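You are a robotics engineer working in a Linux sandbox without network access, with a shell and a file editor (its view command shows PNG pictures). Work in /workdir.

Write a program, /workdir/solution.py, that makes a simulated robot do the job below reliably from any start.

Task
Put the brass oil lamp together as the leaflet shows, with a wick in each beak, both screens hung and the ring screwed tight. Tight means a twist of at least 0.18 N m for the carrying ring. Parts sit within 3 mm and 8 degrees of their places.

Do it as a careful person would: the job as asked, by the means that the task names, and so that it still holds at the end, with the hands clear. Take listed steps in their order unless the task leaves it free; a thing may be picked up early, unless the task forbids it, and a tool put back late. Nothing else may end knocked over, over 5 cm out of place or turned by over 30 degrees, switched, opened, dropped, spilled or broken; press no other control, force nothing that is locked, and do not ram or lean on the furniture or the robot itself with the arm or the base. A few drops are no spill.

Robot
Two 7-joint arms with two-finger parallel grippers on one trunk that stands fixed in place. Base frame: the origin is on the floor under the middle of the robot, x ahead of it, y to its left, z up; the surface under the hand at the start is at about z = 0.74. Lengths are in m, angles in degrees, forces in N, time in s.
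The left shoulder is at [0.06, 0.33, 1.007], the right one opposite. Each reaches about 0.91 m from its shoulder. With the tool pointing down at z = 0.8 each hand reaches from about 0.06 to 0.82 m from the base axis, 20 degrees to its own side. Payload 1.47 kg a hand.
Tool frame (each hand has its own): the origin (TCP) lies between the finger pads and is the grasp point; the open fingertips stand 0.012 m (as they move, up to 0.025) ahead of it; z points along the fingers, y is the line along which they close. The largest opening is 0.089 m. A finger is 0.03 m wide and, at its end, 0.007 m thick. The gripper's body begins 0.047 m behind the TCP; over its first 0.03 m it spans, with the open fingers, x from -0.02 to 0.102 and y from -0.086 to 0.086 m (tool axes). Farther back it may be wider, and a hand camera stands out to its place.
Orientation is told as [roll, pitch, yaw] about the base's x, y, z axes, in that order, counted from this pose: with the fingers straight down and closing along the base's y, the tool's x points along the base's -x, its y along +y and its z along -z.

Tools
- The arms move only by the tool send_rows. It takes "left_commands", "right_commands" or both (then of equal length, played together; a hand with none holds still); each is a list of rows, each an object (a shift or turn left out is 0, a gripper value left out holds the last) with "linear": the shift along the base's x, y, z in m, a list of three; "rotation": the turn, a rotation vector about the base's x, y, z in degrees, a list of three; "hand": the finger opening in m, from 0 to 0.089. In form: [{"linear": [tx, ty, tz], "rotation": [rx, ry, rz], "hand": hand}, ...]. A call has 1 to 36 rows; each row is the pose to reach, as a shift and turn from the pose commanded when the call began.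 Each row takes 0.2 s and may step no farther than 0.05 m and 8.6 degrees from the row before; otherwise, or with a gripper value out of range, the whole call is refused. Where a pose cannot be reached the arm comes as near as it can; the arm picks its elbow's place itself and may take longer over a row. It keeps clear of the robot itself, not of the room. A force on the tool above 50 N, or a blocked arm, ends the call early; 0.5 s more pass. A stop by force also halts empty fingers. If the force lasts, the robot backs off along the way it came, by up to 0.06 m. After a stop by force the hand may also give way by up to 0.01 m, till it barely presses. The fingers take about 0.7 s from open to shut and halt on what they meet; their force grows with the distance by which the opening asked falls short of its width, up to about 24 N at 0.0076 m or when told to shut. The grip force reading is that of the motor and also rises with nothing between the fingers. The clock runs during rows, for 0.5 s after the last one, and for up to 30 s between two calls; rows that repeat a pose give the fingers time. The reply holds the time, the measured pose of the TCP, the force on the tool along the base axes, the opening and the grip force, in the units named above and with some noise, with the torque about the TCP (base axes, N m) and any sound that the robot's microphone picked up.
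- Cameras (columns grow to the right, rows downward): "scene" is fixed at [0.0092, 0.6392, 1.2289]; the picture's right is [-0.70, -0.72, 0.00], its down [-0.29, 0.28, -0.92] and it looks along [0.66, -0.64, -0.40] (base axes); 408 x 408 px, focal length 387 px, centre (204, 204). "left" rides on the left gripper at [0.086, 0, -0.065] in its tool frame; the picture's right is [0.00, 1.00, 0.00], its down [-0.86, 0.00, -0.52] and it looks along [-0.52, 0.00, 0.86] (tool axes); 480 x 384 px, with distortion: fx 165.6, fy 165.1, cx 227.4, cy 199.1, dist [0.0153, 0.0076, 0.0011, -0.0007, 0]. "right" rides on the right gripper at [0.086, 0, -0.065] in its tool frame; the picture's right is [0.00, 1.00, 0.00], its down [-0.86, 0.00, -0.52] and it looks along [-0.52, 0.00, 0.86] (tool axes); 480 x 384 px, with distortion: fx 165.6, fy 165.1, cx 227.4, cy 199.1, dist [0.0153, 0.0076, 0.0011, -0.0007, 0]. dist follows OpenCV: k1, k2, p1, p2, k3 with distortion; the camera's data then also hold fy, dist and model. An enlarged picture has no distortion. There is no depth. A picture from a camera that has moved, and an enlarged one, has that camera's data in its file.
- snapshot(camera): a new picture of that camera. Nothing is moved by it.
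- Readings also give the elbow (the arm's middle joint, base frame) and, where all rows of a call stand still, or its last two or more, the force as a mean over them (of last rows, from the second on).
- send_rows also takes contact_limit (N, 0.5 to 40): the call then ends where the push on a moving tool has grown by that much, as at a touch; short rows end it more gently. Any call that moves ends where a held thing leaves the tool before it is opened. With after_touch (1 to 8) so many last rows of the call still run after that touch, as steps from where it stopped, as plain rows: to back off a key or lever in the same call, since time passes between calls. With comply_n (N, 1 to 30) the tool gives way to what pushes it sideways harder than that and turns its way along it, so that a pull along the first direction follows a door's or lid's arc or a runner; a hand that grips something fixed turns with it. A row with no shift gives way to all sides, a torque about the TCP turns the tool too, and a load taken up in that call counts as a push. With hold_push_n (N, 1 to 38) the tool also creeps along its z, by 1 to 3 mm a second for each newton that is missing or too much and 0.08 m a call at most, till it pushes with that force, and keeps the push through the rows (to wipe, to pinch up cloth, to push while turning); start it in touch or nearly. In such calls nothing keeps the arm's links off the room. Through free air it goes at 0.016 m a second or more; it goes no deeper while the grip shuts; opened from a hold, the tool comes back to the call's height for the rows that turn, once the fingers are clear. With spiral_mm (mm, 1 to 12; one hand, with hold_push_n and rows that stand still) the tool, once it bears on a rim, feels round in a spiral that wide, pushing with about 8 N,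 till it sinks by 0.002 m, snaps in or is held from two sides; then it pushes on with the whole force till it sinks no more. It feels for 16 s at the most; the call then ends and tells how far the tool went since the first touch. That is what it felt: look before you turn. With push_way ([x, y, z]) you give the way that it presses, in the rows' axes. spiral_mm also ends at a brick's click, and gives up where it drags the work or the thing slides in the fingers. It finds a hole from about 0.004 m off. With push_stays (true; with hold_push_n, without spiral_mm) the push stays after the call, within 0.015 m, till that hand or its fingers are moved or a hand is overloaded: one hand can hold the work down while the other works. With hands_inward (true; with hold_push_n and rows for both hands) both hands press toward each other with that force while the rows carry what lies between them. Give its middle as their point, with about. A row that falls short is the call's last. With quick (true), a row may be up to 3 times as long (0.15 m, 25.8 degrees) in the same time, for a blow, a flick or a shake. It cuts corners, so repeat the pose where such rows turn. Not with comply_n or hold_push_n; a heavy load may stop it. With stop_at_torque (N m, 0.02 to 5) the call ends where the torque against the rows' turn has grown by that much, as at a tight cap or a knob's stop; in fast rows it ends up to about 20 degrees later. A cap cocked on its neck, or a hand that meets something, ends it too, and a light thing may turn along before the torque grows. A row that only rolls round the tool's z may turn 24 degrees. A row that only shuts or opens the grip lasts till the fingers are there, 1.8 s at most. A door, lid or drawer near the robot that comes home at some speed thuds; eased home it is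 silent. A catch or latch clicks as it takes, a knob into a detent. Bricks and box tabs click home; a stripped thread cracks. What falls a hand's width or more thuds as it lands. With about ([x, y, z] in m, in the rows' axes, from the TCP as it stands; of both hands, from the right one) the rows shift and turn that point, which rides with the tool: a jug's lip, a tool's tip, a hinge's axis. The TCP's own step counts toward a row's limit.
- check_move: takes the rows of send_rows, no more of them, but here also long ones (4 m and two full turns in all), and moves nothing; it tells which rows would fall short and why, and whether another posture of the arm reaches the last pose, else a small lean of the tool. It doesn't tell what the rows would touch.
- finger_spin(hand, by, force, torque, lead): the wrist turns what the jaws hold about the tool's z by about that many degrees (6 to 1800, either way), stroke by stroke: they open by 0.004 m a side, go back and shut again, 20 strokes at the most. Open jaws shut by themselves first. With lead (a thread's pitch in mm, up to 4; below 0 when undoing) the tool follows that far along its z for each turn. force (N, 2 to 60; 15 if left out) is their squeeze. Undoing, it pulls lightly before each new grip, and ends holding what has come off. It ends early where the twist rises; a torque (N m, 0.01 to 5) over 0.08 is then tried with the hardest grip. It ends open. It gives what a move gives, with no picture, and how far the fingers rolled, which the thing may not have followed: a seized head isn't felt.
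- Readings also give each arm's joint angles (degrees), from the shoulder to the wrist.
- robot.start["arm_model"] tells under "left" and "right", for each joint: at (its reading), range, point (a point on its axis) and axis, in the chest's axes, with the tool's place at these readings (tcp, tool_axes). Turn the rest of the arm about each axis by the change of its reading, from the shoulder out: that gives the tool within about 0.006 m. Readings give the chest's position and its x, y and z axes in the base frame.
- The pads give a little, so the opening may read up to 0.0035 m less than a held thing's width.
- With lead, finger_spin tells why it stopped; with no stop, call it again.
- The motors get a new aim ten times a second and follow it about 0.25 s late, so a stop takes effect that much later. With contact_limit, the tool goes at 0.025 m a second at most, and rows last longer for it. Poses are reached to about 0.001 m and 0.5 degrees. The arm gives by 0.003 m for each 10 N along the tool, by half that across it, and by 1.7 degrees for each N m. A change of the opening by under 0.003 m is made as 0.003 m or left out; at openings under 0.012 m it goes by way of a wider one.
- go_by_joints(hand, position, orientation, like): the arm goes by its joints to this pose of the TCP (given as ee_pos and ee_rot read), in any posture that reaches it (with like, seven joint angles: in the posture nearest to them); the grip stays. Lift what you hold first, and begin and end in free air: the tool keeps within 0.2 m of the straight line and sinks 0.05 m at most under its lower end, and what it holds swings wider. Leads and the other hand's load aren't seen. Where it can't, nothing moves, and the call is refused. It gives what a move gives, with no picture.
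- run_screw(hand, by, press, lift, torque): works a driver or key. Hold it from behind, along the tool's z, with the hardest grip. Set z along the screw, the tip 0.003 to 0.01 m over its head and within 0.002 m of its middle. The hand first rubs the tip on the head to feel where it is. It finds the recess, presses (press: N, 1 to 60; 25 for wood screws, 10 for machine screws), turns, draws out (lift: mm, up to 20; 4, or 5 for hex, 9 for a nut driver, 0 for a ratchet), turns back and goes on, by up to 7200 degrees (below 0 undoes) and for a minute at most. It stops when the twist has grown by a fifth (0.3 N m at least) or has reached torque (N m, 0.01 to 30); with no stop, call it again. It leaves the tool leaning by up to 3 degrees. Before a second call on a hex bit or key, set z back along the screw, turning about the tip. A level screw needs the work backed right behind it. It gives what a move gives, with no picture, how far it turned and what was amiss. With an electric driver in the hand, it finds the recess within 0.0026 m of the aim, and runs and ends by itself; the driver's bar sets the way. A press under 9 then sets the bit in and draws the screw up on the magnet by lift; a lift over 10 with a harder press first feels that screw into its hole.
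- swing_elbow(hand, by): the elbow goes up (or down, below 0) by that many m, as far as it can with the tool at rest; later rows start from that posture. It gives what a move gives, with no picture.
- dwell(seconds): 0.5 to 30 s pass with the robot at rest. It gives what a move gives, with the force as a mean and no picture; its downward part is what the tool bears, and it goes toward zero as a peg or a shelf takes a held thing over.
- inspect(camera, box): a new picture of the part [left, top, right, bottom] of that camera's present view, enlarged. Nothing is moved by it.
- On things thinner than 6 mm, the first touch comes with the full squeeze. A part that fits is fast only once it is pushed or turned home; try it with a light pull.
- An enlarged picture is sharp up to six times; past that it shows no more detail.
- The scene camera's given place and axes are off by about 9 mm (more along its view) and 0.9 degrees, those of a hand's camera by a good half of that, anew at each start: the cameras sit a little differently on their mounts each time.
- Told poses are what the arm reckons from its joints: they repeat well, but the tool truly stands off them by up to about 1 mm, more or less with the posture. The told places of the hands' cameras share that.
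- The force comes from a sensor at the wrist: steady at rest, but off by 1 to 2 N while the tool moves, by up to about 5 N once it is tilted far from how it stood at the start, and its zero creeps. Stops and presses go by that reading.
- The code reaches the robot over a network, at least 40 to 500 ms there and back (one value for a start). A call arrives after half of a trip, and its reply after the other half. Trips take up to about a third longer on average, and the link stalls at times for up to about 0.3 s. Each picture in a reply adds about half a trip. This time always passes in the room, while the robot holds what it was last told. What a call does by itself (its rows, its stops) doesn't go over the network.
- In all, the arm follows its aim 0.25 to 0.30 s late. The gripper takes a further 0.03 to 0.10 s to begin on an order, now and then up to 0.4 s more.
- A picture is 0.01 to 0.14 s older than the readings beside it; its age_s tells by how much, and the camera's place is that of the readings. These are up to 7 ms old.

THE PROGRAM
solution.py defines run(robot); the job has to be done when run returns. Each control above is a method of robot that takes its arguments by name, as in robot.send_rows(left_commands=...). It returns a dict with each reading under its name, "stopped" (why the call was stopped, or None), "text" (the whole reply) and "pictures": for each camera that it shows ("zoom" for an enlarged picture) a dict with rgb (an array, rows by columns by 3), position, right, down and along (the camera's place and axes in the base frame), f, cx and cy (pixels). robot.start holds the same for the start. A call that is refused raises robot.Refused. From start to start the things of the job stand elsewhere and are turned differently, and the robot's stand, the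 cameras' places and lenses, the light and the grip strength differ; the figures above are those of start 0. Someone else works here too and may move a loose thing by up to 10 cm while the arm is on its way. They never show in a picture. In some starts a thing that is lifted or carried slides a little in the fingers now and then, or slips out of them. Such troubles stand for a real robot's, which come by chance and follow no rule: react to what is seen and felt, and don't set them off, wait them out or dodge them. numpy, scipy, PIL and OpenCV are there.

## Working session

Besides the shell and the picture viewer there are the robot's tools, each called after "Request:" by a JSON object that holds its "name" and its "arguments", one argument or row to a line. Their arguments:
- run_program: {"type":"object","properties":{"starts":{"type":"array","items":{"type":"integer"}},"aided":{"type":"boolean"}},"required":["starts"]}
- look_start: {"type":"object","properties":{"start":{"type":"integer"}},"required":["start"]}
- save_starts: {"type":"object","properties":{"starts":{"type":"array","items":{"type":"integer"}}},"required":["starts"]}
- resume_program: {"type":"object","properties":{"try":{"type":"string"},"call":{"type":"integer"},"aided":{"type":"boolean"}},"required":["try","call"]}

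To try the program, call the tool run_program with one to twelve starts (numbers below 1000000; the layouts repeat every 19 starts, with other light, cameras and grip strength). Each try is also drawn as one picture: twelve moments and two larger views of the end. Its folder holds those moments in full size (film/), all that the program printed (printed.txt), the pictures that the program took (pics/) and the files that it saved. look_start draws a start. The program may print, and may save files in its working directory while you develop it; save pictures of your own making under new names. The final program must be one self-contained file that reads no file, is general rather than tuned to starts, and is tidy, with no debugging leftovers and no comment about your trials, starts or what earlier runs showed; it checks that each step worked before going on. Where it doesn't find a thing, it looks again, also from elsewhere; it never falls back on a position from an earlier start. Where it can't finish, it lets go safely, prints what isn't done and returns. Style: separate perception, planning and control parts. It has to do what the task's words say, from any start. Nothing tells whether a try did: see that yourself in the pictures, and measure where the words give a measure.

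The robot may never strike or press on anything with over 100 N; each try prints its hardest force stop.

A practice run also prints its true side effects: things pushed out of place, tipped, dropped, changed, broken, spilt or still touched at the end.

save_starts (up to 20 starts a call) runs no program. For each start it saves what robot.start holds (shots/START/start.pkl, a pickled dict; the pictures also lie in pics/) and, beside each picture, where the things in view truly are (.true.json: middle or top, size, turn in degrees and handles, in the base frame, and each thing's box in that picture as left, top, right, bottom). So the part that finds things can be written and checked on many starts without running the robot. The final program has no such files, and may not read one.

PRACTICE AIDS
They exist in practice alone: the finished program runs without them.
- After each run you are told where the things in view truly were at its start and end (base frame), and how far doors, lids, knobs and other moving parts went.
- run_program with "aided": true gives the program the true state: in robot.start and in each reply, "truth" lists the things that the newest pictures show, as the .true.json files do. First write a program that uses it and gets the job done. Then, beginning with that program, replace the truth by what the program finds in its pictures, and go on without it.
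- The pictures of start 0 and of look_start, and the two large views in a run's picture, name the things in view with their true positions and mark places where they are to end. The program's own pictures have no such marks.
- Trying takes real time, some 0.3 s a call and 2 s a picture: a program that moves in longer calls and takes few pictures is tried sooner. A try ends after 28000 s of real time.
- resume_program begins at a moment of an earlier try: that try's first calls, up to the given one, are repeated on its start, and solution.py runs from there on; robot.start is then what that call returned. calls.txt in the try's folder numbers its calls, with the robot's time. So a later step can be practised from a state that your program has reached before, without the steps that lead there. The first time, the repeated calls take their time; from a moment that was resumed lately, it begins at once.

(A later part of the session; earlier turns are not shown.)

```bash
cd /workdir; cat src/g_job.py
```

```text
# ======================================================================================
# The job: moving about and looking
# ======================================================================================

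SURVEY_WINDOWS = ((32, 70, 232, 230), (222, 70, 422, 230))
SURVEY_SHIFTS = ((0, 0), (0.07, 0.08), (-0.05, -0.1))


def travel(world, hand, posture):
    route = None if posture is None else plan_travel(world.space(hand), hand.q, posture, hand.boxes)
    if route is None:
        raise Mishap(f"the {hand.name} arm has no free way")
    for goal in route:
        hand.swing(goal)


def park(world, hand):
    if abs(hand.tool - hand.chain.forward(hand.home)[0]).max() > 0.02:
        travel(world, hand, hand.home)
    hand.open(FULL_OPENING)


def approach(world, reach):
    """Takes an empty hand to the entry of a piece of work, with its fingers set for it."""
    hand = reach.hand
    hand.open(min(hand.opening, reach.opening))
    travel(world, hand, reach.posture)
    hand.open(reach.opening)


def view_through(world, hand, windows):
    pictures = [hand.picture(window) for window in windows]
    blinds = []
    for each in world.hands:
        poses, halves = hand_boxes(each.opening)
        blinds.append([column[:-2 if each is hand else None] for column in (each.tool @ poses, halves + MM)])
    return View(pictures, hand.camera, merged(blinds))


def look(world, hand, things, margin=0.012):
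    """An enlarged view of the things."""
    corners = [carry(thing.frame, box_corners((thing.shape.boxes[0], thing.shape.boxes[1] + margin))) for thing in things]
    return view_through(world, hand, [hand.camera.window(hand.tool, np.vstack(corners))])


def look_twice(world, hand, things, margin=0.012):
    """Views of the things from a hand and from the other one."""
    return [look(world, each, things, margin) for each in (hand, world.other(hand))]


def visit(world, hand, lookouts):
    """Takes a hand's camera to each of the lookouts that it can reach, and pauses there."""
    park(world, world.other(hand))
    for lookout in lookouts:
        posture = plan_lookout(world, hand, *lookout)
        if posture is not None:
            travel(world, hand, posture)
            hand.open(FULL_OPENING)
            yield


def survey(world, shift):
    """Views of the whole table from both hands."""
    return [view_through(world, hand, SURVEY_WINDOWS)
            for hand in world.hands for _ in visit(world, hand, far_lookouts(world.table, hand, shift))]


def examine(world, part):
    """Looks at a loose part from near by and from several sides, to learn how it lies. Returns whether it is there."""
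    views = []
    for hand in sorted(world.hands, key=lambda hand: norm(hand.chain.shoulder - part.middle)):
        if len(views) < 2:
            views += [look(world, hand, [part], 0.02) for _ in visit(world, hand, near_lookouts(part, hand))]
    if found := find_rest(part.shape, views, [thing for thing in world.things if thing is not part], world.table):
        part.frame = settle(found).frame
    return found is not None


def first_look(world):
    """Finds the table and the things on it, and how the cameras sit."""
    hands, top, wide = world.hands, world.table.top, []
    world.things = [Thing(UNSEEN, pose((0.3, 0, top)))]
    for hand in hands:
        hand.move(raised(hand.tool, max(top + 0.35 - hand.tool[2, 3], 0)), stride=0.03)
    for hand in hands:
        tools = [tool_pose((0.4, hand.side * 0.25, top + 0.38), (0, 0, hand.side * yaw)) for yaw in (0, 10, 20)]
        travel(world, hand, plan_stop(hand, world.space(hand), tools, np.arange(3)))
        wide.append(view_through(world, hand, [(0, 0, *hand.camera.size)]))
        learn_table_colour(wide[-1])
    world.table = find_table(wide)
    world.things.append(find_leaflet(wide, world.table))
    for hand in hands:
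        hand.home = plan_home(world, hand)
    views = survey(world, SURVEY_SHIFTS[0])
    calibrate(views, [find_leaflet(wide + views, world.table)], world.table)
    things, scene = [], [find_leaflet(wide + views, world.table)]
    for shift in (None, *SURVEY_SHIFTS[1:]):
        if missing(things):
            views += survey(world, shift) if shift else []
            things += find_things(missing(things), views, scene + things, world.table)
            fit(things, views, things + scene, (2, 1.5, 1, 1), [hand.camera for hand in hands])
    world.things = [settle(thing) for thing in things] + [find_leaflet(wide + views, world.table)]
    world.lamp = world.loose(FOOT)


def missing(things):
    shapes = [thing.shape for thing in things]
    return [shape for shape, count in STOCK.items() for _ in range(count - shapes.count(shape))]


def find_lamp(world, views):
    """Finds the lamp again, where it was or elsewhere. Returns whether the views show it."""
    body = as_one(world.lamp)
    others = [thing for thing in world.things if thing not in world.lamp and thing.certain]
    if not confirm(body, views, others):
        body = next(iter(find_shape(body.shape, 1, views, others, world.table)), None)
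    if body:
        shift_members(world.lamp, body)
        locate_turning(world.lamp, views, others + world.lamp)
    return body is not None


def view_lamp(world):
    """Views of the whole lamp from where both hands wait."""
    for hand in world.hands:
        park(world, hand)
    return look_twice(world, world.hands[0], world.lamp, 0.04)


def take_stock(world):
    """Looks the table and the lamp over again, from other places too, for whatever is not where it was.

    A doubted part counts to the lamp if it is seen in its seat, or if that is hidden and the part is nowhere else.
    """
    foot, views, hidden = world.lamp[0], [], []
    doubted = [(part.shape, inverse(foot.frame) @ part.frame) for part in world.lamp[1:] if not part.certain]
    world.lamp = [part for part in world.lamp if part.certain or part is foot]
    balance_arm(world.lamp)
    for shift in SURVEY_SHIFTS:
        views += survey(world, shift)
        lamp_found = find_lamp(world, views)
        for thing in world.loose():
            if thing.shape.colour == BRASS and not (thing.certain and confirm(thing, views, world.things)):
                world.things.remove(thing)
        if lamp_found and doubted:
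            sights = view_lamp(world)
            locate_lamp(world.lamp, sights, world.things)
            for part in (Thing(shape, foot.frame @ seat) for shape, seat in doubted):
                balance_arm([*map(replace, world.lamp), part])
                seen = seen_in_seat(part, sights, world.things)
                hidden += [part] * (seen is None)
                if seen:
                    world.mount(part)
            doubted = []
        turned_up = find_things(missing(world.things), views, world.things, world.table)
        world.things += map(settle, turned_up)
        for part in turned_up:
            examine(world, part)
        if lamp_found and not missing(world.things):
            return
    for part in hidden:
        if part.shape in missing(world.things):
            world.mount(part)


def check_lamp(world, views, parts):
    """Checks that the views show the lamp, and none of these parts out of its seat."""
    found = locate_lamp(world.lamp, views, world.things)
    for part in parts:
        part.certain = found and seen_in_seat(part, views, world.things) is not False
    for part in parts:
        if not part.certain:
            raise Mishap(f"the {part.shape.name} is not seen in its seat")


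# ======================================================================================
# The job: handling parts
# ======================================================================================

RING_CLEARANCE = 0.058  # the opening at which the fingers turn freely round the ring
TIGHT, AIMED_TORQUE = 0.18, 0.27  # N m; under a much harder twist the whole lamp would turn


def pick(world, reach):
    """Grips a part on the table, looking at it on the way down. Returns the tool's pose at the entry."""
    hand, part = reach.hand, reach.target
    park(world, world.other(hand))
    approach(world, reach)
    way, planned, part.certain = reach.way, part.frame, False
    try:
        for start, end in ((1, 0.45), (0.45, 0.06)):
            if not confirm(part, [look(world, hand, [part])], world.things):
                raise Mishap(f"the {part.shape.name} is not where it was")
            way = part.frame @ inverse(planned) @ reach.way
            legs = [(blend(way[-1], way[0], start), 1.5 * MM), (blend(way[-1], way[0], end), 5 * MM)]
            if met := hand.feel(legs + [(way[-1], 1.5 * MM)] * (start < 1), 4):
                if norm((hand.tool - way[-1])[:3, 3]) > 3 * MM:
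                    raise Mishap(f"the hand met something over the {part.shape.name}")
        if met:
            hand.move(raised(hand.tool, 1.5 * MM))
        part.rest = part.frame
        hand.grasp(part, reach.grip)
    except Mishap:
        hand.open(reach.opening)
        hand.move(way[0])
        raise
    return way[0]


def pass_over(world, giver, seat):
    """Hands a held part to the other hand, in a grip with which that one can seat it. Returns whether it could."""
    part, taker = giver.load, world.other(giver)
    space = world.free_space(taker, world.lamp, [part])
    onward = [plan_place(taker, space, part.shape, seat, grip) for grip in GRIPS[part.shape]]
    meeting = plan_meeting(world, giver, part, giver.grip, onward)
    if meeting is None:
        return False
    giving, taking = meeting
    travel(world, giver, giving.posture)
    approach(world, taking)
    views = look_twice(world, taker, [part])
    held = locate_load(part, giver.tool, views, world.things)
    fit([held], views, [thing for thing in world.things if thing is not part], cameras=[views[1].loosen()])
    way = held.frame @ giver.grip.tool @ inverse(giving.way[0]) @ taking.way
    try:
        taker.move(way[0], way[1])
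        if taker.feel([(way[-1], 3 * MM)], 4):
            raise Mishap(f"the {taker.name} hand met something on its way to the {part.shape.name}")
        part.frame = held.frame
        taker.grasp(part, taking.grip)
    except Mishap:
        taker.open(taking.opening)
        taker.move(way[0])
        raise
    giver.open(giving.opening)
    giver.move(giver.tool @ inverse(giving.way[0]) @ giving.way[-1])
    park(world, giver)
    return True


def align(world, hand, seat):
    """Brings a held part just over its seat by what both hands see. Returns the tool's pose at the seat."""
    part = hand.load
    for height in (seat.depth + 14 * MM, seat.depth + 9 * MM):
        things = [part, Thing(part.shape, raised(seat.frame, max(seat.depth - part.shape.height - 0.01, 0)))]
        views = look_twice(world, hand, things + [seat.host] * (seat.host.shape is not FOOT))
        held = locate_load(part, hand.tool, views, world.things)
        if not locate_lamp(world.lamp, views, [thing for thing in world.things if thing is not part], [held]):
            raise Mishap("the lamp is not where it was")
        hand.grip, part.frame = replace(hand.grip, tool=inverse(held.frame) @ hand.tool), held.frame
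        goal = seated_tool(hand, seat)
        hand.move(raised(goal, max(hand.tool[2, 3] - goal[2, 3], height)), raised(goal, height), stride=5 * MM)
    return goal


def lower(hand, goal, seat):
    """Lowers a held part towards its seat, slowly where it may catch. Returns whether it has got there.

    A part that has slid in the fingers arrives early; it counts as seated once it is also held from the sides.
    """
    stop = release_height(hand.load.shape, seat)
    leeway = stop + (5 * MM if hand.load.shape is RING else 2.5 * MM)
    marks = ((max(seat.depth - 19 * MM, stop + 3 * MM), 1.3 * MM), (stop + 3 * MM, 5 * MM), (stop or -9 * MM, MM))
    for spiral in (2.5 * MM, 4.5 * MM, None):
        start = hand.tool
        height = start[2, 3] - goal[2, 3]
        met = hand.feel([(raised(start, mark - height), stride) for mark, stride in marks if mark < height], 4.5)
        if hand.tool[2, 3] - goal[2, 3] < leeway:
            return met or seat.host.shape is FOOT
        if spiral:
            caught = hand.wriggle(spiral)
            if hand.tool[2, 3] - goal[2, 3] < -9 * MM:
                return False
            if hand.tool[2, 3] - goal[2, 3] < (9 * MM if caught else leeway):
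                return True
    return False


def insert(world, hand, seat):
    """Puts a held part into its seat and keeps hold of it. Returns the tool's pose for that."""
    for _ in range(3):
        goal = align(world, hand, seat)
        if lower(hand, goal, seat):
            return goal
        hand.move(raised(hand.tool, goal[2, 3] + seat.entry - hand.tool[2, 3]), stride=5 * MM)
    raise Mishap(f"the {hand.load.shape.name} does not go into its seat")


def tighten(hand):
    """Turns the snug ring on in small steps, from a fresh grip. Returns whether the twist has risen enough."""
    ring, grip = hand.load, hand.grip
    hand.open(grip.width + 0.012)
    rest = hand.torque
    hand.grasp(ring, grip)
    torques = [0.0]
    while len(torques) < 18 and np.mean(torques[-2:]) < AIMED_TORQUE:
        hand.roll(7, 7)
        torques.append(hand.torque - rest)
    return np.mean(torques[-2:]) > TIGHT + 0.03


def screw_down(hand, goal):
    """Turns the ring, which the hand holds on the rod's thread, in half turns. Returns whether it has got tight."""
    ring, grip = hand.load, hand.grip

    def turned():
        return (heading((inverse(goal) @ hand.tool)[:2, 0]) / DEG + 30) % 360 - 30

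    for _ in range(16):
        rest = hand.torque
        stopped = hand.roll(180 - turned(), 8, hold_push_n=3, stop_at_torque=0.12)
        if (stopped or hand.torque - rest > 0.1) and tighten(hand):
            return True
        if turned() > 170:
            hand.open(RING_CLEARANCE)
            hand.roll(-180, 20)
            hand.move(goal @ about_z(turned()))
            hand.grasp(ring, grip)
    return False


def line_up(world, hand):
    """Swings the screen arm into line with the beaks by the screen that the hand holds in its socket."""
    font, arm = world.mounted(FONT)[0], world.mounted(ARM)[0]
    angle = wrap(heading(font.frame[:2, 0]) - heading(arm.frame[:2, 0]), np.pi / 2)
    motion = twist(np.r_[0, 0, 0, 0, 0, angle], arm.frame[:3, 3])
    eased = raised(hand.tool, 4 * MM)
    hand.move(eased, motion @ eased, stride=2 * MM)
    for part in [arm] + world.mounted(SCREEN):
        part.frame = motion @ part.frame


def leave(world, place, part, frame):
    """Lets go of a part that should now sit on the lamp in this pose, and draws back."""
    hand = place.hand
    hand.open(place.opening)
    part.frame, part.certain = frame, False
    world.mount(part)
    beneath = abs(hand.tool[2, 1]) > 0.15  # a finger that lies under the part has to come out before it goes up
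    clear = hand.tool @ pose(-0.03 * beneath * Z)
    hand.move(clear, raised(clear, max(place.way[0, 2, 3] - hand.tool[2, 3], 0.01)))


def put_on(world, place):
    """Mounts a held part on the lamp, draws back and looks whether it sits there."""
    hand, seat, part = place.hand, place.target, place.hand.load
    travel(world, hand, np.r_[place.posture[:6], -160 * DEG * hand.chain.roll_sense] if part.shape is RING else place.posture)
    try:
        goal = insert(world, hand, seat)
    except Slip:
        leave(world, place, part, seat.frame)
        raise
    frame = goal @ inverse(hand.grip.tool)
    try:
        if part.shape is RING:
            world.tight = screw_down(hand, goal)
            frame = pose(frame[:3, 3], part.frame[:3, :3])
        if part.shape is SCREEN:
            line_up(world, hand)
    finally:
        leave(world, place, part, frame)
    check_lamp(world, look_twice(world, hand, [part] + [seat.host] * (seat.host.shape is not FOOT)), [part])


def put_down(world, place):
    """Sets a held part on the table."""
    hand, part, goal = place.hand, place.hand.load, place.way[-1]
    travel(world, hand, place.posture)
    hand.feel([(raised(goal, 6 * MM), 5 * MM), (raised(goal, -3 * MM), MM)], 3)
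    hand.open(place.opening)
    standing = settle(part).frame[2, 2] > 0.99 and over_table(part) < MM
    hand.move(place.way[0])
    part.certain = confirm(part, [look(world, hand, [part])], world.things) if standing else examine(world, part)
    if not part.certain:
        raise Mishap(f"the {part.shape.name} has not stayed where it was put")


def transfer(world, reach, seat):
    """Takes a part from the table to a seat, by way of the other hand if need be."""
    hand, shape = reach.hand, reach.target.shape
    hand.move(pick(world, reach), stride=0.01)
    place = plan_place(hand, world.space(hand, work=world.lamp), shape, seat, hand.grip)
    if (place is None or place.cost > PASSING) and pass_over(world, hand, seat):
        hand = world.other(hand)
        place = plan_place(hand, world.space(hand, work=world.lamp), shape, seat, hand.grip)
    if place is None:
        raise Mishap(f"the {shape.name} is not held in a way to seat it")
    (put_on if seat.host else put_down)(world, place)


def nudge(world, reach):
    """Pushes a part along the table with shut fingers, and looks for it anew."""
    hand, way = reach.hand, reach.way
    park(world, world.other(hand))
    approach(world, reach)
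    if not hand.feel([(way[1], 5 * MM), (way[2], 2 * MM)], 4):
        reach.target.certain = False
        hand.feel([(way[-2], 3 * MM)], 8)
    hand.move(pose((way[-1] - way[-2])[:3, 3]) @ hand.tool)
    take_stock(world)


def unload(world, hand):
    """Sets a held part down on a free spot, as it lay before or as it lies best."""
    part = hand.load
    seats = spare_seats(world, part, [*natural_rests(part.shape), part.rest])
    for gap in (0, 6 * MM, 15 * MM):
        spots = [replace(seat, local=raised(seat.local, gap)) for seat in seats]
        if place := cheapest(plan_place(hand, world.space(hand), part.shape, spot, hand.grip) for spot in spots):
            return put_down(world, place)
    raise Mishap(f"there is no room for the {part.shape.name}")


# ======================================================================================
# The job: its steps
# ======================================================================================

ORDER = (BALUSTER, DISH, BEAD, FONT, WICK, COVER, ARM, SCREEN, RING)


def next_shape(world):
    return next((shape for shape in ORDER if len(world.mounted(shape)) < STOCK[shape]), None)


def shift_foot(world):
    """Carries the foot by its rod to the site, or back again if it meets something there."""
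    foot = world.lamp[0]
    reach, lift = plan_shift(world)
    if reach is None:
        raise Mishap("no hand can move the foot")
    hand = reach.hand
    pick(world, reach)
    for goal in (pose((world.site - foot.frame[:3, 3]) * (1, 1, 0)) @ hand.tool, hand.tool):
        hand.move(raised(hand.tool, goal[2, 3] + lift + 4 * MM - hand.tool[2, 3]), stride=4 * MM)
        hand.move(raised(goal, lift + 4 * MM), stride=0.012)
        hand.feel([(raised(goal, 8 * MM), 4 * MM), (raised(goal, -8 * MM), MM)], 7)
        standing = Thing(FOOT, pose((*foot.frame[:2, 3], world.table.top)))
        if hand.tool[2, 3] - goal[2, 3] < 4 * MM or confirm(standing, [look(world, hand, [standing])], world.loose()):
            break
    hand.open(reach.opening)
    foot.frame = standing.frame
    hand.move(raised(goal, 0.085))
    if not confirm(foot, [look(world, hand, [foot])], world.things) or norm(world.site - foot.frame[:3, 3]) > 0.01:
        raise Mishap("the foot has not got to the site")


def make_room(world):
    """Brings the foot to a site that both hands reach well, and clears that first."""
    world.site, blocking = choose_site(world)
    for hand in world.hands:
        hand.home = plan_home(world, hand)
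    for part in blocking:
        plan = plan_aside(world, part)
        if plan is None:
            raise Mishap(f"no hand can move the {part.shape.name} aside")
        transfer(world, *plan)
    if norm(world.site - world.lamp[0].frame[:3, 3]) > 2 * MM:
        shift_foot(world)


def mount_next(world):
    """Puts the next part on the lamp, or moves something that keeps the hands from it."""
    shape = next_shape(world)
    parts, seats = world.loose(shape), free_seats(world, shape)
    if not parts:
        raise Mishap(f"no {shape.name} is to be seen")
    if plan := plan_fetch(world, parts, seats) or plan_clearing(world, parts, seats):
        transfer(world, *plan)
    elif reach := cheapest(plan_nudge(world, part) for part in parts):
        nudge(world, reach)
    else:
        raise Mishap(f"no hand can get the {shape.name} to its seat")


def last_look(world):
    """Looks the whole lamp over for the parts that nothing holds in their seats."""
    check_lamp(world, view_lamp(world), world.mounted(WICK) + world.mounted(SCREEN))


def recover(world):
    for hand in world.hands:
        if hand.load:
            part = hand.load
            park(world, world.other(hand))
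            unload(world, hand)
            part.certain = False
    take_stock(world)


def assemble(world):
    first_look(world)
    if not world.lamp:
        raise Mishap("the foot is not to be seen")
    ready, troubled, mishaps = False, False, 0
    for _ in range(40):
        try:
            if troubled:
                recover(world)
            troubled = False
            if not ready:
                make_room(world)
                ready = True
            if next_shape(world) is None:
                return last_look(world)
            mount_next(world)
        except Mishap as mishap:
            print(f"Trying again: {mishap}.")
            troubled, mishaps = True, mishaps + 1
            if mishaps > 8:
                raise


def run(robot):
    readings = dict(robot.start)
    hands = [Hand(robot, name, readings) for name in ("left", "right")]
    world = World(Table(0.2, 0.9, min(-0.55, hands[1].read("elbow")[1] - 0.12), 0.7), hands)
    try:
        assemble(world)
    except Mishap as mishap:
        print(f"Giving up: {mishap}.")
    for hand in hands:
        try:
            if hand.load:
                unload(world, hand)
            park(world, hand)
        except Mishap as mishap:
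            print(f"The {hand.name} hand could not be cleared: {mishap}.")
    undone = [f"{shape.name} not mounted" for shape in missing(world.lamp) if shape in ORDER] + ["ring not tight"] * (not world.tight)
    print("Not done: " + ", ".join(undone) + "." if undone else "The lamp is put together.")
```

```bash
cd /workdir; cat src/e_planning.py
```

```text
# ======================================================================================
# Planning: grips, seats and the ways to them
# ======================================================================================


@dataclass(eq=False)
class Grip:
    """The tool's pose in a part's frame, the width between the pads and the middle of their contact."""
    tool: np.ndarray
    width: float
    contact: np.ndarray
    cost: float = 0.0


def grips(width, contact, leans, depth, shift=0, axes=np.eye(4), cost=0.0):
    """Grips that close along y of `axes`, with the camera on either side (sizes in mm, leans in degrees).

    The tool points down and leans over to the +x side. The fingertips reach `depth` past the contact,
    and the pads' middle lies `shift` beside it, towards their upper edge.
    """
    contact, pad = MM * np.array(contact, float), pose((shift * MM, 0, depth * MM - fingertip(width * MM)))
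    return [Grip(pose(contact) @ axes @ spin(Y, lean * DEG) @ TOOL_DOWN @ pad @ spin(Z, flip), width * MM, contact, cost)
            for lean in leans for flip in (0, np.pi)]


def about_z(degrees):
    return spin(Z, degrees * DEG)


GRIPS = {
    FOOT: grips(7, (0, 0, 180), (0,), 14) + grips(7, (0, 0, 180), (25, 50), 14, cost=0.2),
    BALUSTER: grips(24, (0, 0, 37), (37, 42), 8) + grips(33, (0, 0, 12), (70, 85, 100), 7, 5, cost=0.5)
    + grips(33, (0, 0, 12), (130, 180), 7, cost=0.5),
    DISH: grips(22, (0, 0, 19.5), (37, 42), 6, 7),
    BEAD: grips(26.4, (0, 0, 10), (35, 40), 5, 9) + grips(26.4, (0, 0, 10), (75, 90), 8, 6, cost=0.5),
    FONT: grips(53, (0, 0, 26), (0,), 4, axes=about_z(45)) + grips(53, (0, 0, 26), (30,), 5, 3, about_z(45), 0.3)
    + grips(53, (0, 0, 26), (180,), 2.5, axes=about_z(45), cost=0.5),
    WICK: grips(11.8, (0, 0, 20), (0,), 5.5) + grips(11.8, (0, 0, 22), (25,), 4.8, cost=0.3)
    + grips(11.8, (0, 0, 23.5), (45,), 3.2, -12.8, cost=0.5) + grips(11.8, (0, 0, 20), (98,), 4.5, 10.5, cost=0.3),
    COVER: grips(21, (0, 0, 25), (0,), 9) + grips(21, (0, 0, 25), (25, 45), 5.5, 7, cost=0.3)
    + grips(54, (0, 0, 1.5), (120, 150, 180), 6, cost=0.5),
    ARM: grips(20.8, (0, 0, 14), (0,), 10) + grips(20.8, (0, 0, 15), (-25, 25), 6, cost=0.3)
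    + [grip for turn in range(30, 180, 30) for grip in grips(20.8, (0, 0, 17), (0,), 5, axes=about_z(turn), cost=0.3)]
    + [grip for side in (1, -1) for roll, width in ((0, 5.6), (90, 6.9))
       for grip in grips(width, (side * 48, 0, 7), (0, 180), 4, axes=spin(X, roll * DEG), cost=0.5)],
    SCREEN: grips(48, (-1, 0, 1.6), (20, 35, 50, 67, 80, 90), 8) + grips(48, (-1, 0, 8), (20, 35, 50), 6, cost=0.3)
    + grips(48, (-1, 0, 1.6), (50, 67, 80, 90), 5, cost=0.4) + grips(48, (-1, 0, 1.6), (20, 35, 50), 6, -9, cost=0.4)
    + [grip for roll in (33, -33) for grip in grips(53.5, (-1, 0, 1.3), (50, 67, 85, 100), 6, 0, spin(X, roll * DEG), 0.7)]
    + [grip for roll in (70, -70) for grip in grips(64.2, (-1, 0, 0), (60, 75, 105, 120), 6, 0, spin(X, roll * DEG), 1.1)]
    + grips(8.6, (-14, 0, 8), (-90,), 8, cost=0.3) + grips(8.6, (-14, 0, 8), (-110, -70), 4, cost=0.5)
    + [grip for way in (-90, -60, -30, 0, 30, 60, 90)
       for grip in grips(1.9, (-1, 10 * np.sin(way * DEG), -23), (180 - way,), 6, axes=about_z(90), cost=0.7)],
    RING: grips(6, (0, 0, 53), (0,), 11) + grips(40.8, (0, 0, 36.3), (100,), 4.5, -9, about_z(90))
    + grips(40.8, (0, 0, 36.3), (80, 90, 115), 2.5, -9, about_z(90), 0.4),
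}
STACK = {BALUSTER: 40 * MM, DISH: 78 * MM, BEAD: 98 * MM, FONT: 118 * MM, COVER: 148 * MM, ARM: 174 * MM, RING: 196 * MM}
SPARES = ((16 * MM, 0.0), (8 * MM, 0.4))  # how much wider than a part the fingers open, and the cost of that
GOOD_ENOUGH, PASSING, NO_WAY = 1.2, 4.0, 100.0  # costs: of a plan that needs no rival, of a handover, of no plan


@dataclass(eq=False)
class Seat:
    """Where a part is to go, on a host or else on the table, and how deep it goes in there."""
    host: Thing | None
    local: np.ndarray
    depth: float

    @property
    def frame(self):
        return self.host.frame @ self.local if self.host else self.local

    @property
    def entry(self):
        """How far over the seat a hand comes and goes: clear of it with the part, and clear of the part without."""
        return max(self.depth + 0.025, 0.065)

    def frames(self, shape):
        """All the poses in which a part of this shape fills the seat; on the table it may face any way."""
        frames = self.frame @ symmetries(shape)
        if self.host or (self.frame[2, 2] > 0.99 and not shape.order):
            return frames
        turns = [twist(np.r_[0, 0, 0, 0, 0, yaw], carry(self.frame, shape.middle)) for yaw in np.arange(12) * 30 * DEG]
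        return np.concatenate([turn @ frames for turn in turns])


@dataclass(eq=False)
class Reach:
    """A hand's way into a piece of work: tool poses from the entry to the work, and the posture at the entry."""
    cost: float
    hand: object
    target: object
    grip: Grip
    opening: float
    way: np.ndarray
    posture: np.ndarray


def cheapest(options):
    return min((option for option in options if option), key=lambda option: option.cost, default=None)


def symmetries(shape):
    count = shape.order or 24
    return np.array([spin(Z, 2 * np.pi * i / count) for i in range(count)])


def backed(tools, directions, distances):
    """For each tool pose, the poses at these distances from it along its direction."""
    ways = np.repeat(tools[:, None], len(distances), axis=1)
    ways[..., :3, 3] += np.broadcast_to(directions, (len(tools), 3))[:, None] * np.array(distances)[:, None]
    return ways


def tightness(gaps, roomy=0.012):
    """The cost of passing things so closely."""
    return np.where(gaps > 1.5 * MM, 1.5 * (1 - np.minimum(gaps / roomy, 1)) ** 2, np.inf)


def way_gap(space, ways, boxes):
    """The least gap of the hand along each way; the work, at its end, is looked at first."""
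    gaps = np.full(len(ways), AMPLE)
    for step in reversed(range(ways.shape[1])):
        open_ways = np.flatnonzero(gaps > 0)
        gaps[open_ways] = np.minimum(gaps[open_ways], space.hand_gap(ways[open_ways, step], boxes))
    return gaps


def best_postures(space, ways):
    """For each way, the best posture at its entry and the cost of following it from there (inf if it can't)."""
    postures, costs = np.zeros((len(ways), 7)), np.full(len(ways), np.inf)
    if len(ways) == 0:
        return postures, costs
    chain = space.chain
    entries, index = chain.postures(ways[:, 0])
    q, slack, gap = entries, np.full(len(index), np.inf), np.full(len(index), AMPLE)
    for step in range(ways.shape[1]):
        if len(q) == 0:
            return postures, costs
        q, arrived = chain.track(q, ways[index, step], rounds=6)
        slack, gap = np.minimum(slack, chain.slack(q)), np.minimum(gap, space.arm_gap(q))
        keep = arrived & (slack > 0) & (gap > 3 * MM)
        entries, index, q, slack, gap = entries[keep], index[keep], q[keep], slack[keep], gap[keep]
    strain = 1.5 * (1 - np.minimum(slack / (25 * DEG), 1)) ** 2 + tightness(gap, AMPLE)
    strain += abs(entries[:, [2, 4, 6]]) @ (0.1, 0.15, 0.03)
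    for k in np.argsort(-strain):
        postures[index[k]], costs[index[k]] = entries[k], strain[k]
    return postures, costs


def best_reach(hand, space, target, grip, ways, extras=0.0):
    """The best of the ways to take or leave a part with a grip, or None."""
    near = norm(ways[..., :3, 3] - 0.25 * ways[..., :3, 2] - hand.chain.shoulder).max(axis=1) < 0.75
    near &= space.floor_gap(ways[:, -1], hand_boxes(grip.width)) > MM
    ways, extras = ways[near], np.broadcast_to(extras, len(ways))[near]
    options = np.array([tightness(way_gap(space, ways, hand_boxes(grip.width + spare))) + cost for spare, cost in SPARES])
    costs = grip.cost + extras + options.min(axis=0)
    usable = np.flatnonzero(np.isfinite(costs))
    postures, strains = best_postures(space, ways[usable])
    if not np.isfinite(strains).any():
        return None
    best = np.argmin(costs[usable] + strains)
    k = usable[best]
    opening = grip.width + SPARES[np.argmin(options[:, k])][0]
    return Reach(costs[k] + strains[best], hand, target, grip, opening, ways[k], postures[best])


def plan_pick(hand, space, part, grip):
    """The best way to take a part off the table with a grip: straight down, or along the tool."""
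    tools = part.frame @ symmetries(part.shape) @ grip.tool
    tools = tools[tools[:, 2, 2] < -0.3]
    leaning = tools[tools[:, 2, 2] > -0.97]
    distances = (0.085, 0.05, 0.02, 0)
    ways = np.concatenate([backed(tools, Z, distances), backed(leaning, unit(0.4 * Z - leaning[:, :3, 2]), distances)])
    return best_reach(hand, space, part, grip, ways, 0.3 * (np.arange(len(ways)) >= len(tools)))


def plan_place(hand, space, shape, seat, grip):
    """The best way to lower a part into its seat with a grip."""
    tools = seat.frames(shape) @ grip.tool
    upright = tools[:, 2, 2] < (-0.99 if shape is RING and seat.host else 0.15)
    heights = np.r_[seat.entry, np.linspace(seat.depth, 0, int(seat.depth / 0.05) + 2)]
    return best_reach(hand, space, seat, grip, backed(tools[upright], Z, heights + release_height(shape, seat)))


def release_height(shape, seat):
    """How far over its seat a part is let go: with the font on the rod, the rod's tip would meet the palm."""
    return 2 * MM if shape is FONT and seat.host else 0.0


@dataclass
class World:
    """What is known of the table, the things on it and the hands.

    `lamp` lists the foot and what is on it; `site` is where it is to be built.
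    """
    table: Table
    hands: list
    things: list = field(default_factory=list)
    lamp: list = field(default_factory=list)
    site: np.ndarray = field(default_factory=lambda: np.array([0.5, 0, TABLE_TOP]))
    tight: bool = False

    def other(self, hand):
        return self.hands[hand is self.hands[0]]

    def loose(self, shape=None):
        held = [hand.load for hand in self.hands]
        return [thing for thing in self.things if thing not in self.lamp + held and shape in (None, thing.shape)]

    def mounted(self, shape):
        return [thing for thing in self.lamp if thing.shape is shape]

    def mount(self, part):
        """Counts a part to the lamp."""
        self.things += [part] * (part not in self.things)
        self.lamp.append(part)
        balance_arm(self.lamp)

    def space(self, hand, posture=None, work=(), ignoring=()):
        """The room for a hand, with the other arm where it is or else in the given posture."""
        other = self.other(hand)
        tools, links = other.chain.spheres(other.q if posture is None else posture)
        things = [thing for thing in self.things if thing not in (hand.load, *work, *ignoring)]
        things.append(Thing(hand_shape(round(other.opening / MM)), tools[0]))
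        return Space(hand.chain, self.table, np.vstack([links[0], other.chain.column()]), cloud_of(things), cloud_of(work))

    def free_space(self, hand, work=(), ignoring=()):
        """The room for a hand once the other one is out of the way."""
        return self.space(hand, self.other(hand).home, work, ignoring)


def cloud_of(things):
    return np.vstack([np.empty((0, 4))] + [thing.cloud for thing in things])


def free_seats(world, shape):
    """The seats on the lamp that wait for a part of this shape."""
    foot = world.lamp[0]
    if shape is WICK:
        seats = [Seat(world.mounted(FONT)[0], turn @ WICK_SOCKET, 11.6 * MM) for turn in symmetries(FONT)]
    elif shape is SCREEN:
        # The arm tips on the rod: a socket sinks under a screen, and it stands high while the other one is loaded.
        arm, sag = world.mounted(ARM)[0], 74 * MM * ARM_TIP
        sunk, depth = inverse(arm.frame) @ raised(levelled(arm), -sag), 13.3 * MM + sag * (1 + len(world.mounted(SCREEN)))
        seats = [Seat(arm, sunk @ turn @ SCREEN_SOCKET, depth) for turn in symmetries(ARM)]
    else:
        host = world.mounted(FONT)[0] if shape is ARM else foot
        # The screen arm is to lie square to the right hand's reach, so that this hand gets at both its ends.
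        turn = heading(foot.frame[:3, 3] - world.hands[1].chain.shoulder) + np.pi / 2 - heading(host.frame[:2, 0])
        turn -= wrap(turn, np.pi / 2) * (shape is ARM)
        height = foot.frame[2, 3] + STACK[shape] - host.frame[2, 3]
        seats = [Seat(host, pose(height * Z) @ spin(Z, turn), FOOT.height - STACK[shape])]
    return [seat for seat in seats if all(norm(seat.frame[:3, 3] - part.frame[:3, 3]) > 0.02 for part in world.mounted(shape))]


def plan_fetch(world, parts, seats):
    """Shares the seats out among the parts. Returns the easiest pick and its seat, or None.

    The hand that picks a part can seat it, or else pass it to the other hand.
    """
    shape = parts[0].shape

    @cache
    def room(hand, part):
        return world.free_space(hand, [part]) if part else world.free_space(hand, world.lamp, parts)

    @cache
    def pick(hand, part, grip):
        return plan_pick(hand, room(hand, part), part, grip)

    @cache
    def place(hand, seat, grip):
        return plan_place(hand, room(hand, None), shape, seat, grip)

    def route(part, seat):
        picks, best, least = [], None, NO_WAY
        for grip in sorted(GRIPS[shape], key=lambda grip: grip.cost):
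            if least < GOOD_ENOUGH + 2 * grip.cost:
                break
            for option in filter(None, (pick(hand, part, grip) for hand in world.hands)):
                picks.append(option)
                onward = option.cost < least and place(option.hand, seat, grip)
                if onward and option.cost + onward.cost < least:
                    best, least = option, option.cost + onward.cost
        for option in sorted(picks, key=lambda option: option.cost)[:8]:
            if option.cost + PASSING < least:
                onward = [place(world.other(option.hand), seat, grip) for grip in GRIPS[shape]]
                if plan_meeting(world, option.hand, part, option.grip, onward):
                    return option.cost + PASSING, option
        return least, best

    routes = [[route(part, seat) for seat in seats] for part in parts]
    costs = np.array([[cost for cost, _ in row] for row in routes])
    i, j = min(zip(*linear_sum_assignment(costs)), key=lambda pair: costs[pair])
    return (routes[i][j][1], seats[j]) if costs[i, j] < NO_WAY else None


def mating_grips(shape, held, onward):
    """How the other hand can take a held part, clear of the hand that holds it: (cost, place, way in the part's frame)."""
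    holding = Thing(hand_shape(round(held.width / MM)), held.tool).cloud
    parting = np.vstack([Thing(hand_shape(round((held.width + SPARES[1][0]) / MM)), held.tool @ pose(-back * Z)).cloud
                         for back in (0, 0.015, 0.04)])
    options = []
    for place in filter(None, onward):
        tools = symmetries(shape) @ place.grip.tool
        ways = backed(tools, -tools[:, :3, 2], (0.085, 0.04, 0.015, 0))
        open_hand = hand_boxes(place.grip.width + SPARES[0][0])
        gaps = box_gap(ways.reshape(-1, 4, 4), open_hand, holding).reshape(len(ways), -1).min(axis=1)
        gaps = np.minimum(gaps, box_gap(tools, hand_boxes(place.grip.width), np.vstack([holding, parting])))
        if gaps.max() > 2.5 * MM:
            options.append((place.cost + tightness(gaps.max()), place, ways[np.argmax(gaps)]))
    return sorted(options, key=lambda option: option[0])


def plan_meeting(world, giver, part, held, onward):
    """Where one hand passes a part to the other, for one of the onward places: the ways of both, or None."""
    taker, table, random = world.other(giver), world.table, np.random.default_rng(0)
    spaces = {hand: world.free_space(hand, ignoring=[part]) for hand in world.hands}
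    giving = backed(held.tool[None], -held.tool[:3, 2], (0, 0.04, 0.085))[0]
    for _, place, taking in mating_grips(part.shape, held, onward)[:3]:
        frames = np.tile(np.eye(4), (6000, 1, 1))
        frames[:, :3, :3] = Rotation.random(len(frames), random).as_matrix()
        frames[:, :3, 3] = random.uniform((table.front + 0.06, -0.25, table.top + 0.1), (0.62, 0.25, table.top + 0.32), (len(frames), 3))
        sides = ((giver, giving, held, SPARES[1][0]), (taker, taking, place.grip, SPARES[0][0]))
        for hand, way, _, _ in sides:
            ahead = frames[:, :3, :3] @ way[0, :3, 2]
            frames = frames[(ahead[:, 2] < 0.1) & (ahead[:, 0] > -0.3) & (ahead[:, 1] * hand.side < 0.1)]
        frames = frames[:250]
        costs, postures = 3 * (frames[:, 2, 3] - table.top), []
        for hand, way, grip, spare in sides:
            ways, boxes = frames[:, None] @ way, hand_boxes(grip.width + spare)
            gaps = np.minimum(way_gap(spaces[hand], ways[:, [0, -1]], boxes), spaces[hand].floor_gap(ways[:, -1], boxes))
            entries, strains = best_postures(spaces[hand], ways)
            costs = costs + strains + 2 * tightness(gaps - 0.015)
            postures.append(entries)
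        for k in np.argsort(costs)[:min(np.isfinite(costs).sum(), 10)]:
            arrived = taker.chain.track(postures[1][k], frames[k] @ taking[-1:], rounds=8)[0]
            if world.space(taker, postures[0][k], ignoring=[part]).arm_gap(np.vstack([postures[1][k], arrived])).min() > 0.01:
                return [Reach(costs[k], hand, part, grip, grip.width + spare, frames[k] @ way, entries[k])
                        for (hand, way, grip, spare), entries in zip(sides, postures)]
    return None


def distances_to(things, spots):
    """How far each spot on the table is from each thing, seen from above."""
    return np.array([cKDTree(thing.cloud[:, :2]).query(spots[:, :2])[0] for thing in things])


def choose_site(world):
    """Where to build the lamp: in good reach of both hands and away from the parts that go on late.

    Returns the foot's place and the parts that have to be set aside for it.
    """
    foot, table = world.lamp[0], world.table
    spots = level_grid(np.arange(max(table.front + 0.08, 0.36), 0.64, 0.01), np.arange(-0.16, 0.17, 0.01)).reshape(-1, 3)
    spots = np.vstack([foot.frame[:3, 3], spots])
    things = world.loose()
    distances = distances_to(things, spots)
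    blocking = distances < 0.072
    blocking[:, 0] = False
    costs = 0.7 * (np.arange(len(spots)) > 0) + 3 * abs(spots[:, 1])
    for hand in world.hands:
        costs += (np.maximum(norm((spots - hand.chain.shoulder)[:, :2]) - 0.54, 0) / 0.05) ** 2
    for thing, distance, blocks in zip(things, distances, blocking):
        late = thing.shape in (WICK, COVER, ARM, SCREEN, RING)
        crowding = (1.5 if late else 0.3) * np.maximum(1 - (distance - 0.07) / (0.08 if late else 0.04), 0) ** 2
        moving = np.inf if thing.shape not in GRIPS else 1.5 if thing.frame[2, 2] > 0.99 else 3.0
        costs += np.where(blocks, moving, crowding)
    best = np.argmin(costs)
    return spots[best], [thing for thing, blocks in zip(things, blocking) if blocks[best]]


def spare_seats(world, part, frames, shared=False):
    """Free spots on the table for a part that lies as in these poses, near it and well away from the lamp's site.

    They are in good reach of one hand, or of both if `shared`.
    """
    table, shape = world.table, part.shape
    spots = level_grid(np.arange(table.front, table.back, 0.03), np.arange(table.right, table.left, 0.03)).reshape(-1, 3)
    room = distances_to([thing for thing in world.things if thing is not part], spots).min(axis=0) - shape.radius
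    reach = (np.max if shared else np.min)([norm(spots - hand.chain.shoulder) for hand in world.hands], axis=0)
    away = norm((spots - part.middle)[:, :2])
    costs = away + (away < 0.04) + 4 * np.maximum(0.06 - room, 0) + (4 if shared else 2) * np.maximum(reach - 0.55, 0)
    costs += 10 * (~table.holds(spots, shape.radius + 0.04) | (room < 0.025) | (norm(spots - world.site) < shape.radius + 0.15))
    seats = []
    for _ in range(2):
        spot = spots[np.argmin(costs)]
        costs += 5 * (norm(spots - spot) < 0.15)
        for frame in frames:
            low = np.r_[carry(frame, shape.middle)[:2], carry(frame, shape.vertices)[:, 2].min()]
            seats.append(Seat(None, pose(spot - low) @ frame, 0.05))
    return seats


def natural_rests(shape):
    """How a part is best left on the table: upright, or a screen face up on its hook, sloping or about to sink so."""
    return [spin(Y, -67 * DEG), spin(Y, -87 * DEG)] if shape is SCREEN else [np.eye(4)]


def plan_aside(world, part):
    """The pick and the spare seat for moving a loose part out of the way, or None."""
    return plan_fetch(world, [part], spare_seats(world, part, [part.frame, natural_rests(part.shape)[0]]))


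def plan_clearing(world, parts, seats):
    """A move that frees one of the parts for the seats: that of a close neighbour, or of the part itself. Else None."""

    def fetchable(candidates, gone):
        return plan_fetch(replace(world, things=[thing for thing in world.things if thing not in gone]), candidates, seats)

    points = cloud_of(parts)
    gaps = {thing: distances_to([thing], points).min() for thing in world.loose() if thing.shape in GRIPS and thing not in parts}
    crowding = sorted((thing for thing in gaps if gaps[thing] < 0.05), key=gaps.get)
    for count, thing in enumerate(crowding, 1):
        if fetchable(parts, crowding[:count]) and (plan := plan_aside(world, thing)):
            return plan
    for part in parts:
        for seat in spare_seats(world, part, [*natural_rests(part.shape), part.frame], shared=True):
            if (plan := plan_fetch(world, [part], [seat])) and fetchable([Thing(part.shape, seat.frame)], [part]):
                return plan
    return None


def plan_nudge(world, part, length=0.07):
    """How shut fingers can push a part along the table into more room, or None."""
    table, boxes, points = world.table, hand_boxes(0.0), part.cloud[:, :3]
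    things = [thing for thing in world.things if thing is not part]
    tree, top = cKDTree(cloud_of(things)[:, :3]), points[:, 2].max() - table.top
    turns = np.array([about_z(yaw) @ spin(Y, lean * DEG) @ TOOL_DOWN @ about_z(roll) @ pose(-fingertip(0.0) * Z)
                      for yaw in range(0, 360, 30) for lean in (0, 25, 45) for roll in range(0, 360 if lean else 1, 90)])
    turns[:, 2, 3] -= (turns[:, 2, :3] @ box_corners(boxes).T).min(axis=1) + turns[:, 2, 3]
    ways, costs = [], []
    for way in np.c_[circle(1, 12), np.zeros(12)]:
        end = part.middle + length * way
        gaps = [tree.query(points + share * length * way, distance_upper_bound=0.01)[0].min() for share in (0, 0.15, 0.4, 0.7, 1)]
        if min(gaps[1:]) < min(gaps[0], 3 * MM) or not table.holds(end, part.shape.radius + 0.02):
            continue
        room = distances_to(things, points + length * way).min()
        crowding = 30 * max(0.05 - room, 0) + 30 * max(0.2 - norm((end - world.site)[:2]), 0)
        start = (part.middle + way * (np.min((points - part.middle) @ way) - 0.021)) * (1, 1, 0)
        steps = [(0, 0.085), (0, 0.03), (0, 0), (0.03, 0), (0.06, 0), (length + 0.01, 0), (length, 0.085)]
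        for height in (1.5 * MM, 12 * MM)[:1 + (top > 0.018)]:
            ways.append(np.stack([pose(start + along * way + (table.top + height + up) * Z) @ turns for along, up in steps], axis=1))
            costs.append(crowding + 40 * height + 2 * (1 + turns[:, 2, 2]) + 0.7 * (1 - abs(turns[:, :3, 1] @ way)))
    options = []
    for hand in world.hands if ways else ():
        space, order = world.free_space(hand, ignoring=[part]), np.argsort(np.concatenate(costs))
        paths = np.concatenate(ways)[order]
        totals = np.concatenate(costs)[order] + tightness(box_gap(paths[:, 2], boxes, part.cloud), 5 * MM)
        totals += tightness(way_gap(space, paths, boxes))
        usable = np.argsort(totals)[:min(np.isfinite(totals).sum(), 60)]
        options += [Reach(totals[k] + strain, hand, part, None, 0.0, paths[k], posture)
                    for k, posture, strain in zip(usable, *best_postures(space, paths[usable])) if np.isfinite(strain)]
    return cheapest(options)


def plan_shift(world):
    """How a hand takes the foot by its rod to the site: the pick, and the least height that clears the things."""
    foot = world.lamp[0]
    shift = (world.site - foot.frame[:3, 3]) * (1, 1, 0)
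    path = foot.frame[:3, 3] + np.linspace(0, 1, 40)[:, None] * shift
    passed = [thing for thing, distance in zip(world.loose(), distances_to(world.loose(), path)) if distance.min() < 0.07]
    lift = max([thing.cloud[:, 2].max() - world.table.top + 0.004 for thing in passed], default=0) + 0.008
    picks = []
    for hand, grip in itertools.product(world.hands, GRIPS[FOOT]):
        tools = foot.frame @ symmetries(FOOT) @ grip.tool
        steps = [(0.085, 0), (0, 0), (lift, 0), (lift, 0.33), (lift, 0.67), (lift, 1), (0, 1), (0.085, 1)]
        ways = np.stack([pose(height * Z + share * shift) @ tools for height, share in steps], axis=1)
        picks.append(best_reach(hand, world.free_space(hand, ignoring=[foot]), foot, grip, ways))
    pick = cheapest(picks)
    return pick and replace(pick, way=pick.way[:2]), lift


def seated_tool(hand, seat):
    """The tool's pose that brings its load into a seat with the least turn."""
    part = hand.load
    if part.shape.order and part.shape is not RING:
        frames = seat.frame @ symmetries(part.shape)
        return frames[np.argmin(norm(turn_between(part.frame, frames)))] @ hand.grip.tool
    turn = Rotation.align_vectors(seat.frame[:3, 2], part.frame[:3, 2])[0].as_matrix()
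    return pose(seat.frame[:3, 3], turn @ part.frame[:3, :3]) @ hand.grip.tool


def plan_stop(hand, space, tools, extras):
    """The best posture for waiting with open fingers at one of these tool poses, or None."""
    postures, costs = best_postures(space, np.array(tools)[:, None])
    costs += extras + tightness(space.hand_gap(np.array(tools), hand_boxes(FULL_OPENING)) - 0.01)
    return postures[np.argmin(costs)] if np.isfinite(costs).any() else None


def plan_home(world, hand):
    """Where a hand waits, out of the other one's way, with its camera on the lamp's site."""
    options = list(itertools.product((0.31, 0.35), (0.38, 0.34, 0.30), (15, 5, -5)))
    tools = []
    for x, y, tilt in options:
        place = np.array([x, hand.side * y, world.table.top + 0.37])
        tools.append(pose(place) @ spin(Z, heading(world.site - place)) @ spin(Y, -tilt * DEG) @ TOOL_DOWN)
    posture = plan_stop(hand, world.space(hand), tools, np.array(options) @ (2, -6, -0.02))
    return hand.home if posture is None else posture


def plan_lookout(world, hand, eye, yaw, dip):
    """The posture that puts a hand's camera at or near a point, looking this way, or None."""
    options = list(itertools.product((0, 10, 20), (0, 0.04, 0.08)))
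    mount, tools = hand.camera.told, []
    for turn, back in options:
        frame = spin(Z, hand.side * (yaw + turn) * DEG) @ spin(Y, dip * DEG - np.arcsin(mount[2, 2])) @ TOOL_DOWN
        tools.append(pose(eye - back * X - carry(frame, mount[:3, 3])) @ frame)
    return plan_stop(hand, world.space(hand), tools, np.array(options) @ (0.06, 15))


def far_lookouts(table, hand, shift):
    """Where a hand's camera surveys its half of the table from: places, yaws and dips (degrees)."""
    middle = np.array([table.front, table.right + (0.86 if hand.side > 0 else 0.38), table.top + 0.385])
    return [(middle + (x + shift[0], hand.side * (y + shift[1]), 0), yaw, dip)
            for x, y, yaw, dip in ((0.02, 0, 0, 58), (0.14, -0.07, 10, 50), (0.47, -0.03, 170, 66), (0.30, 0.03, 180, 59))]


def near_lookouts(thing, hand):
    """Where a hand's camera sees a thing from, close and from all sides: places, yaws and dips (degrees)."""
    return [(thing.middle - 0.25 * (about_z(hand.side * yaw) @ spin(Y, dip * DEG))[:3, 0], yaw, dip)
            for yaw, dip in ((-55, 48), (0, 75), (55, 48), (170, 58))]
```

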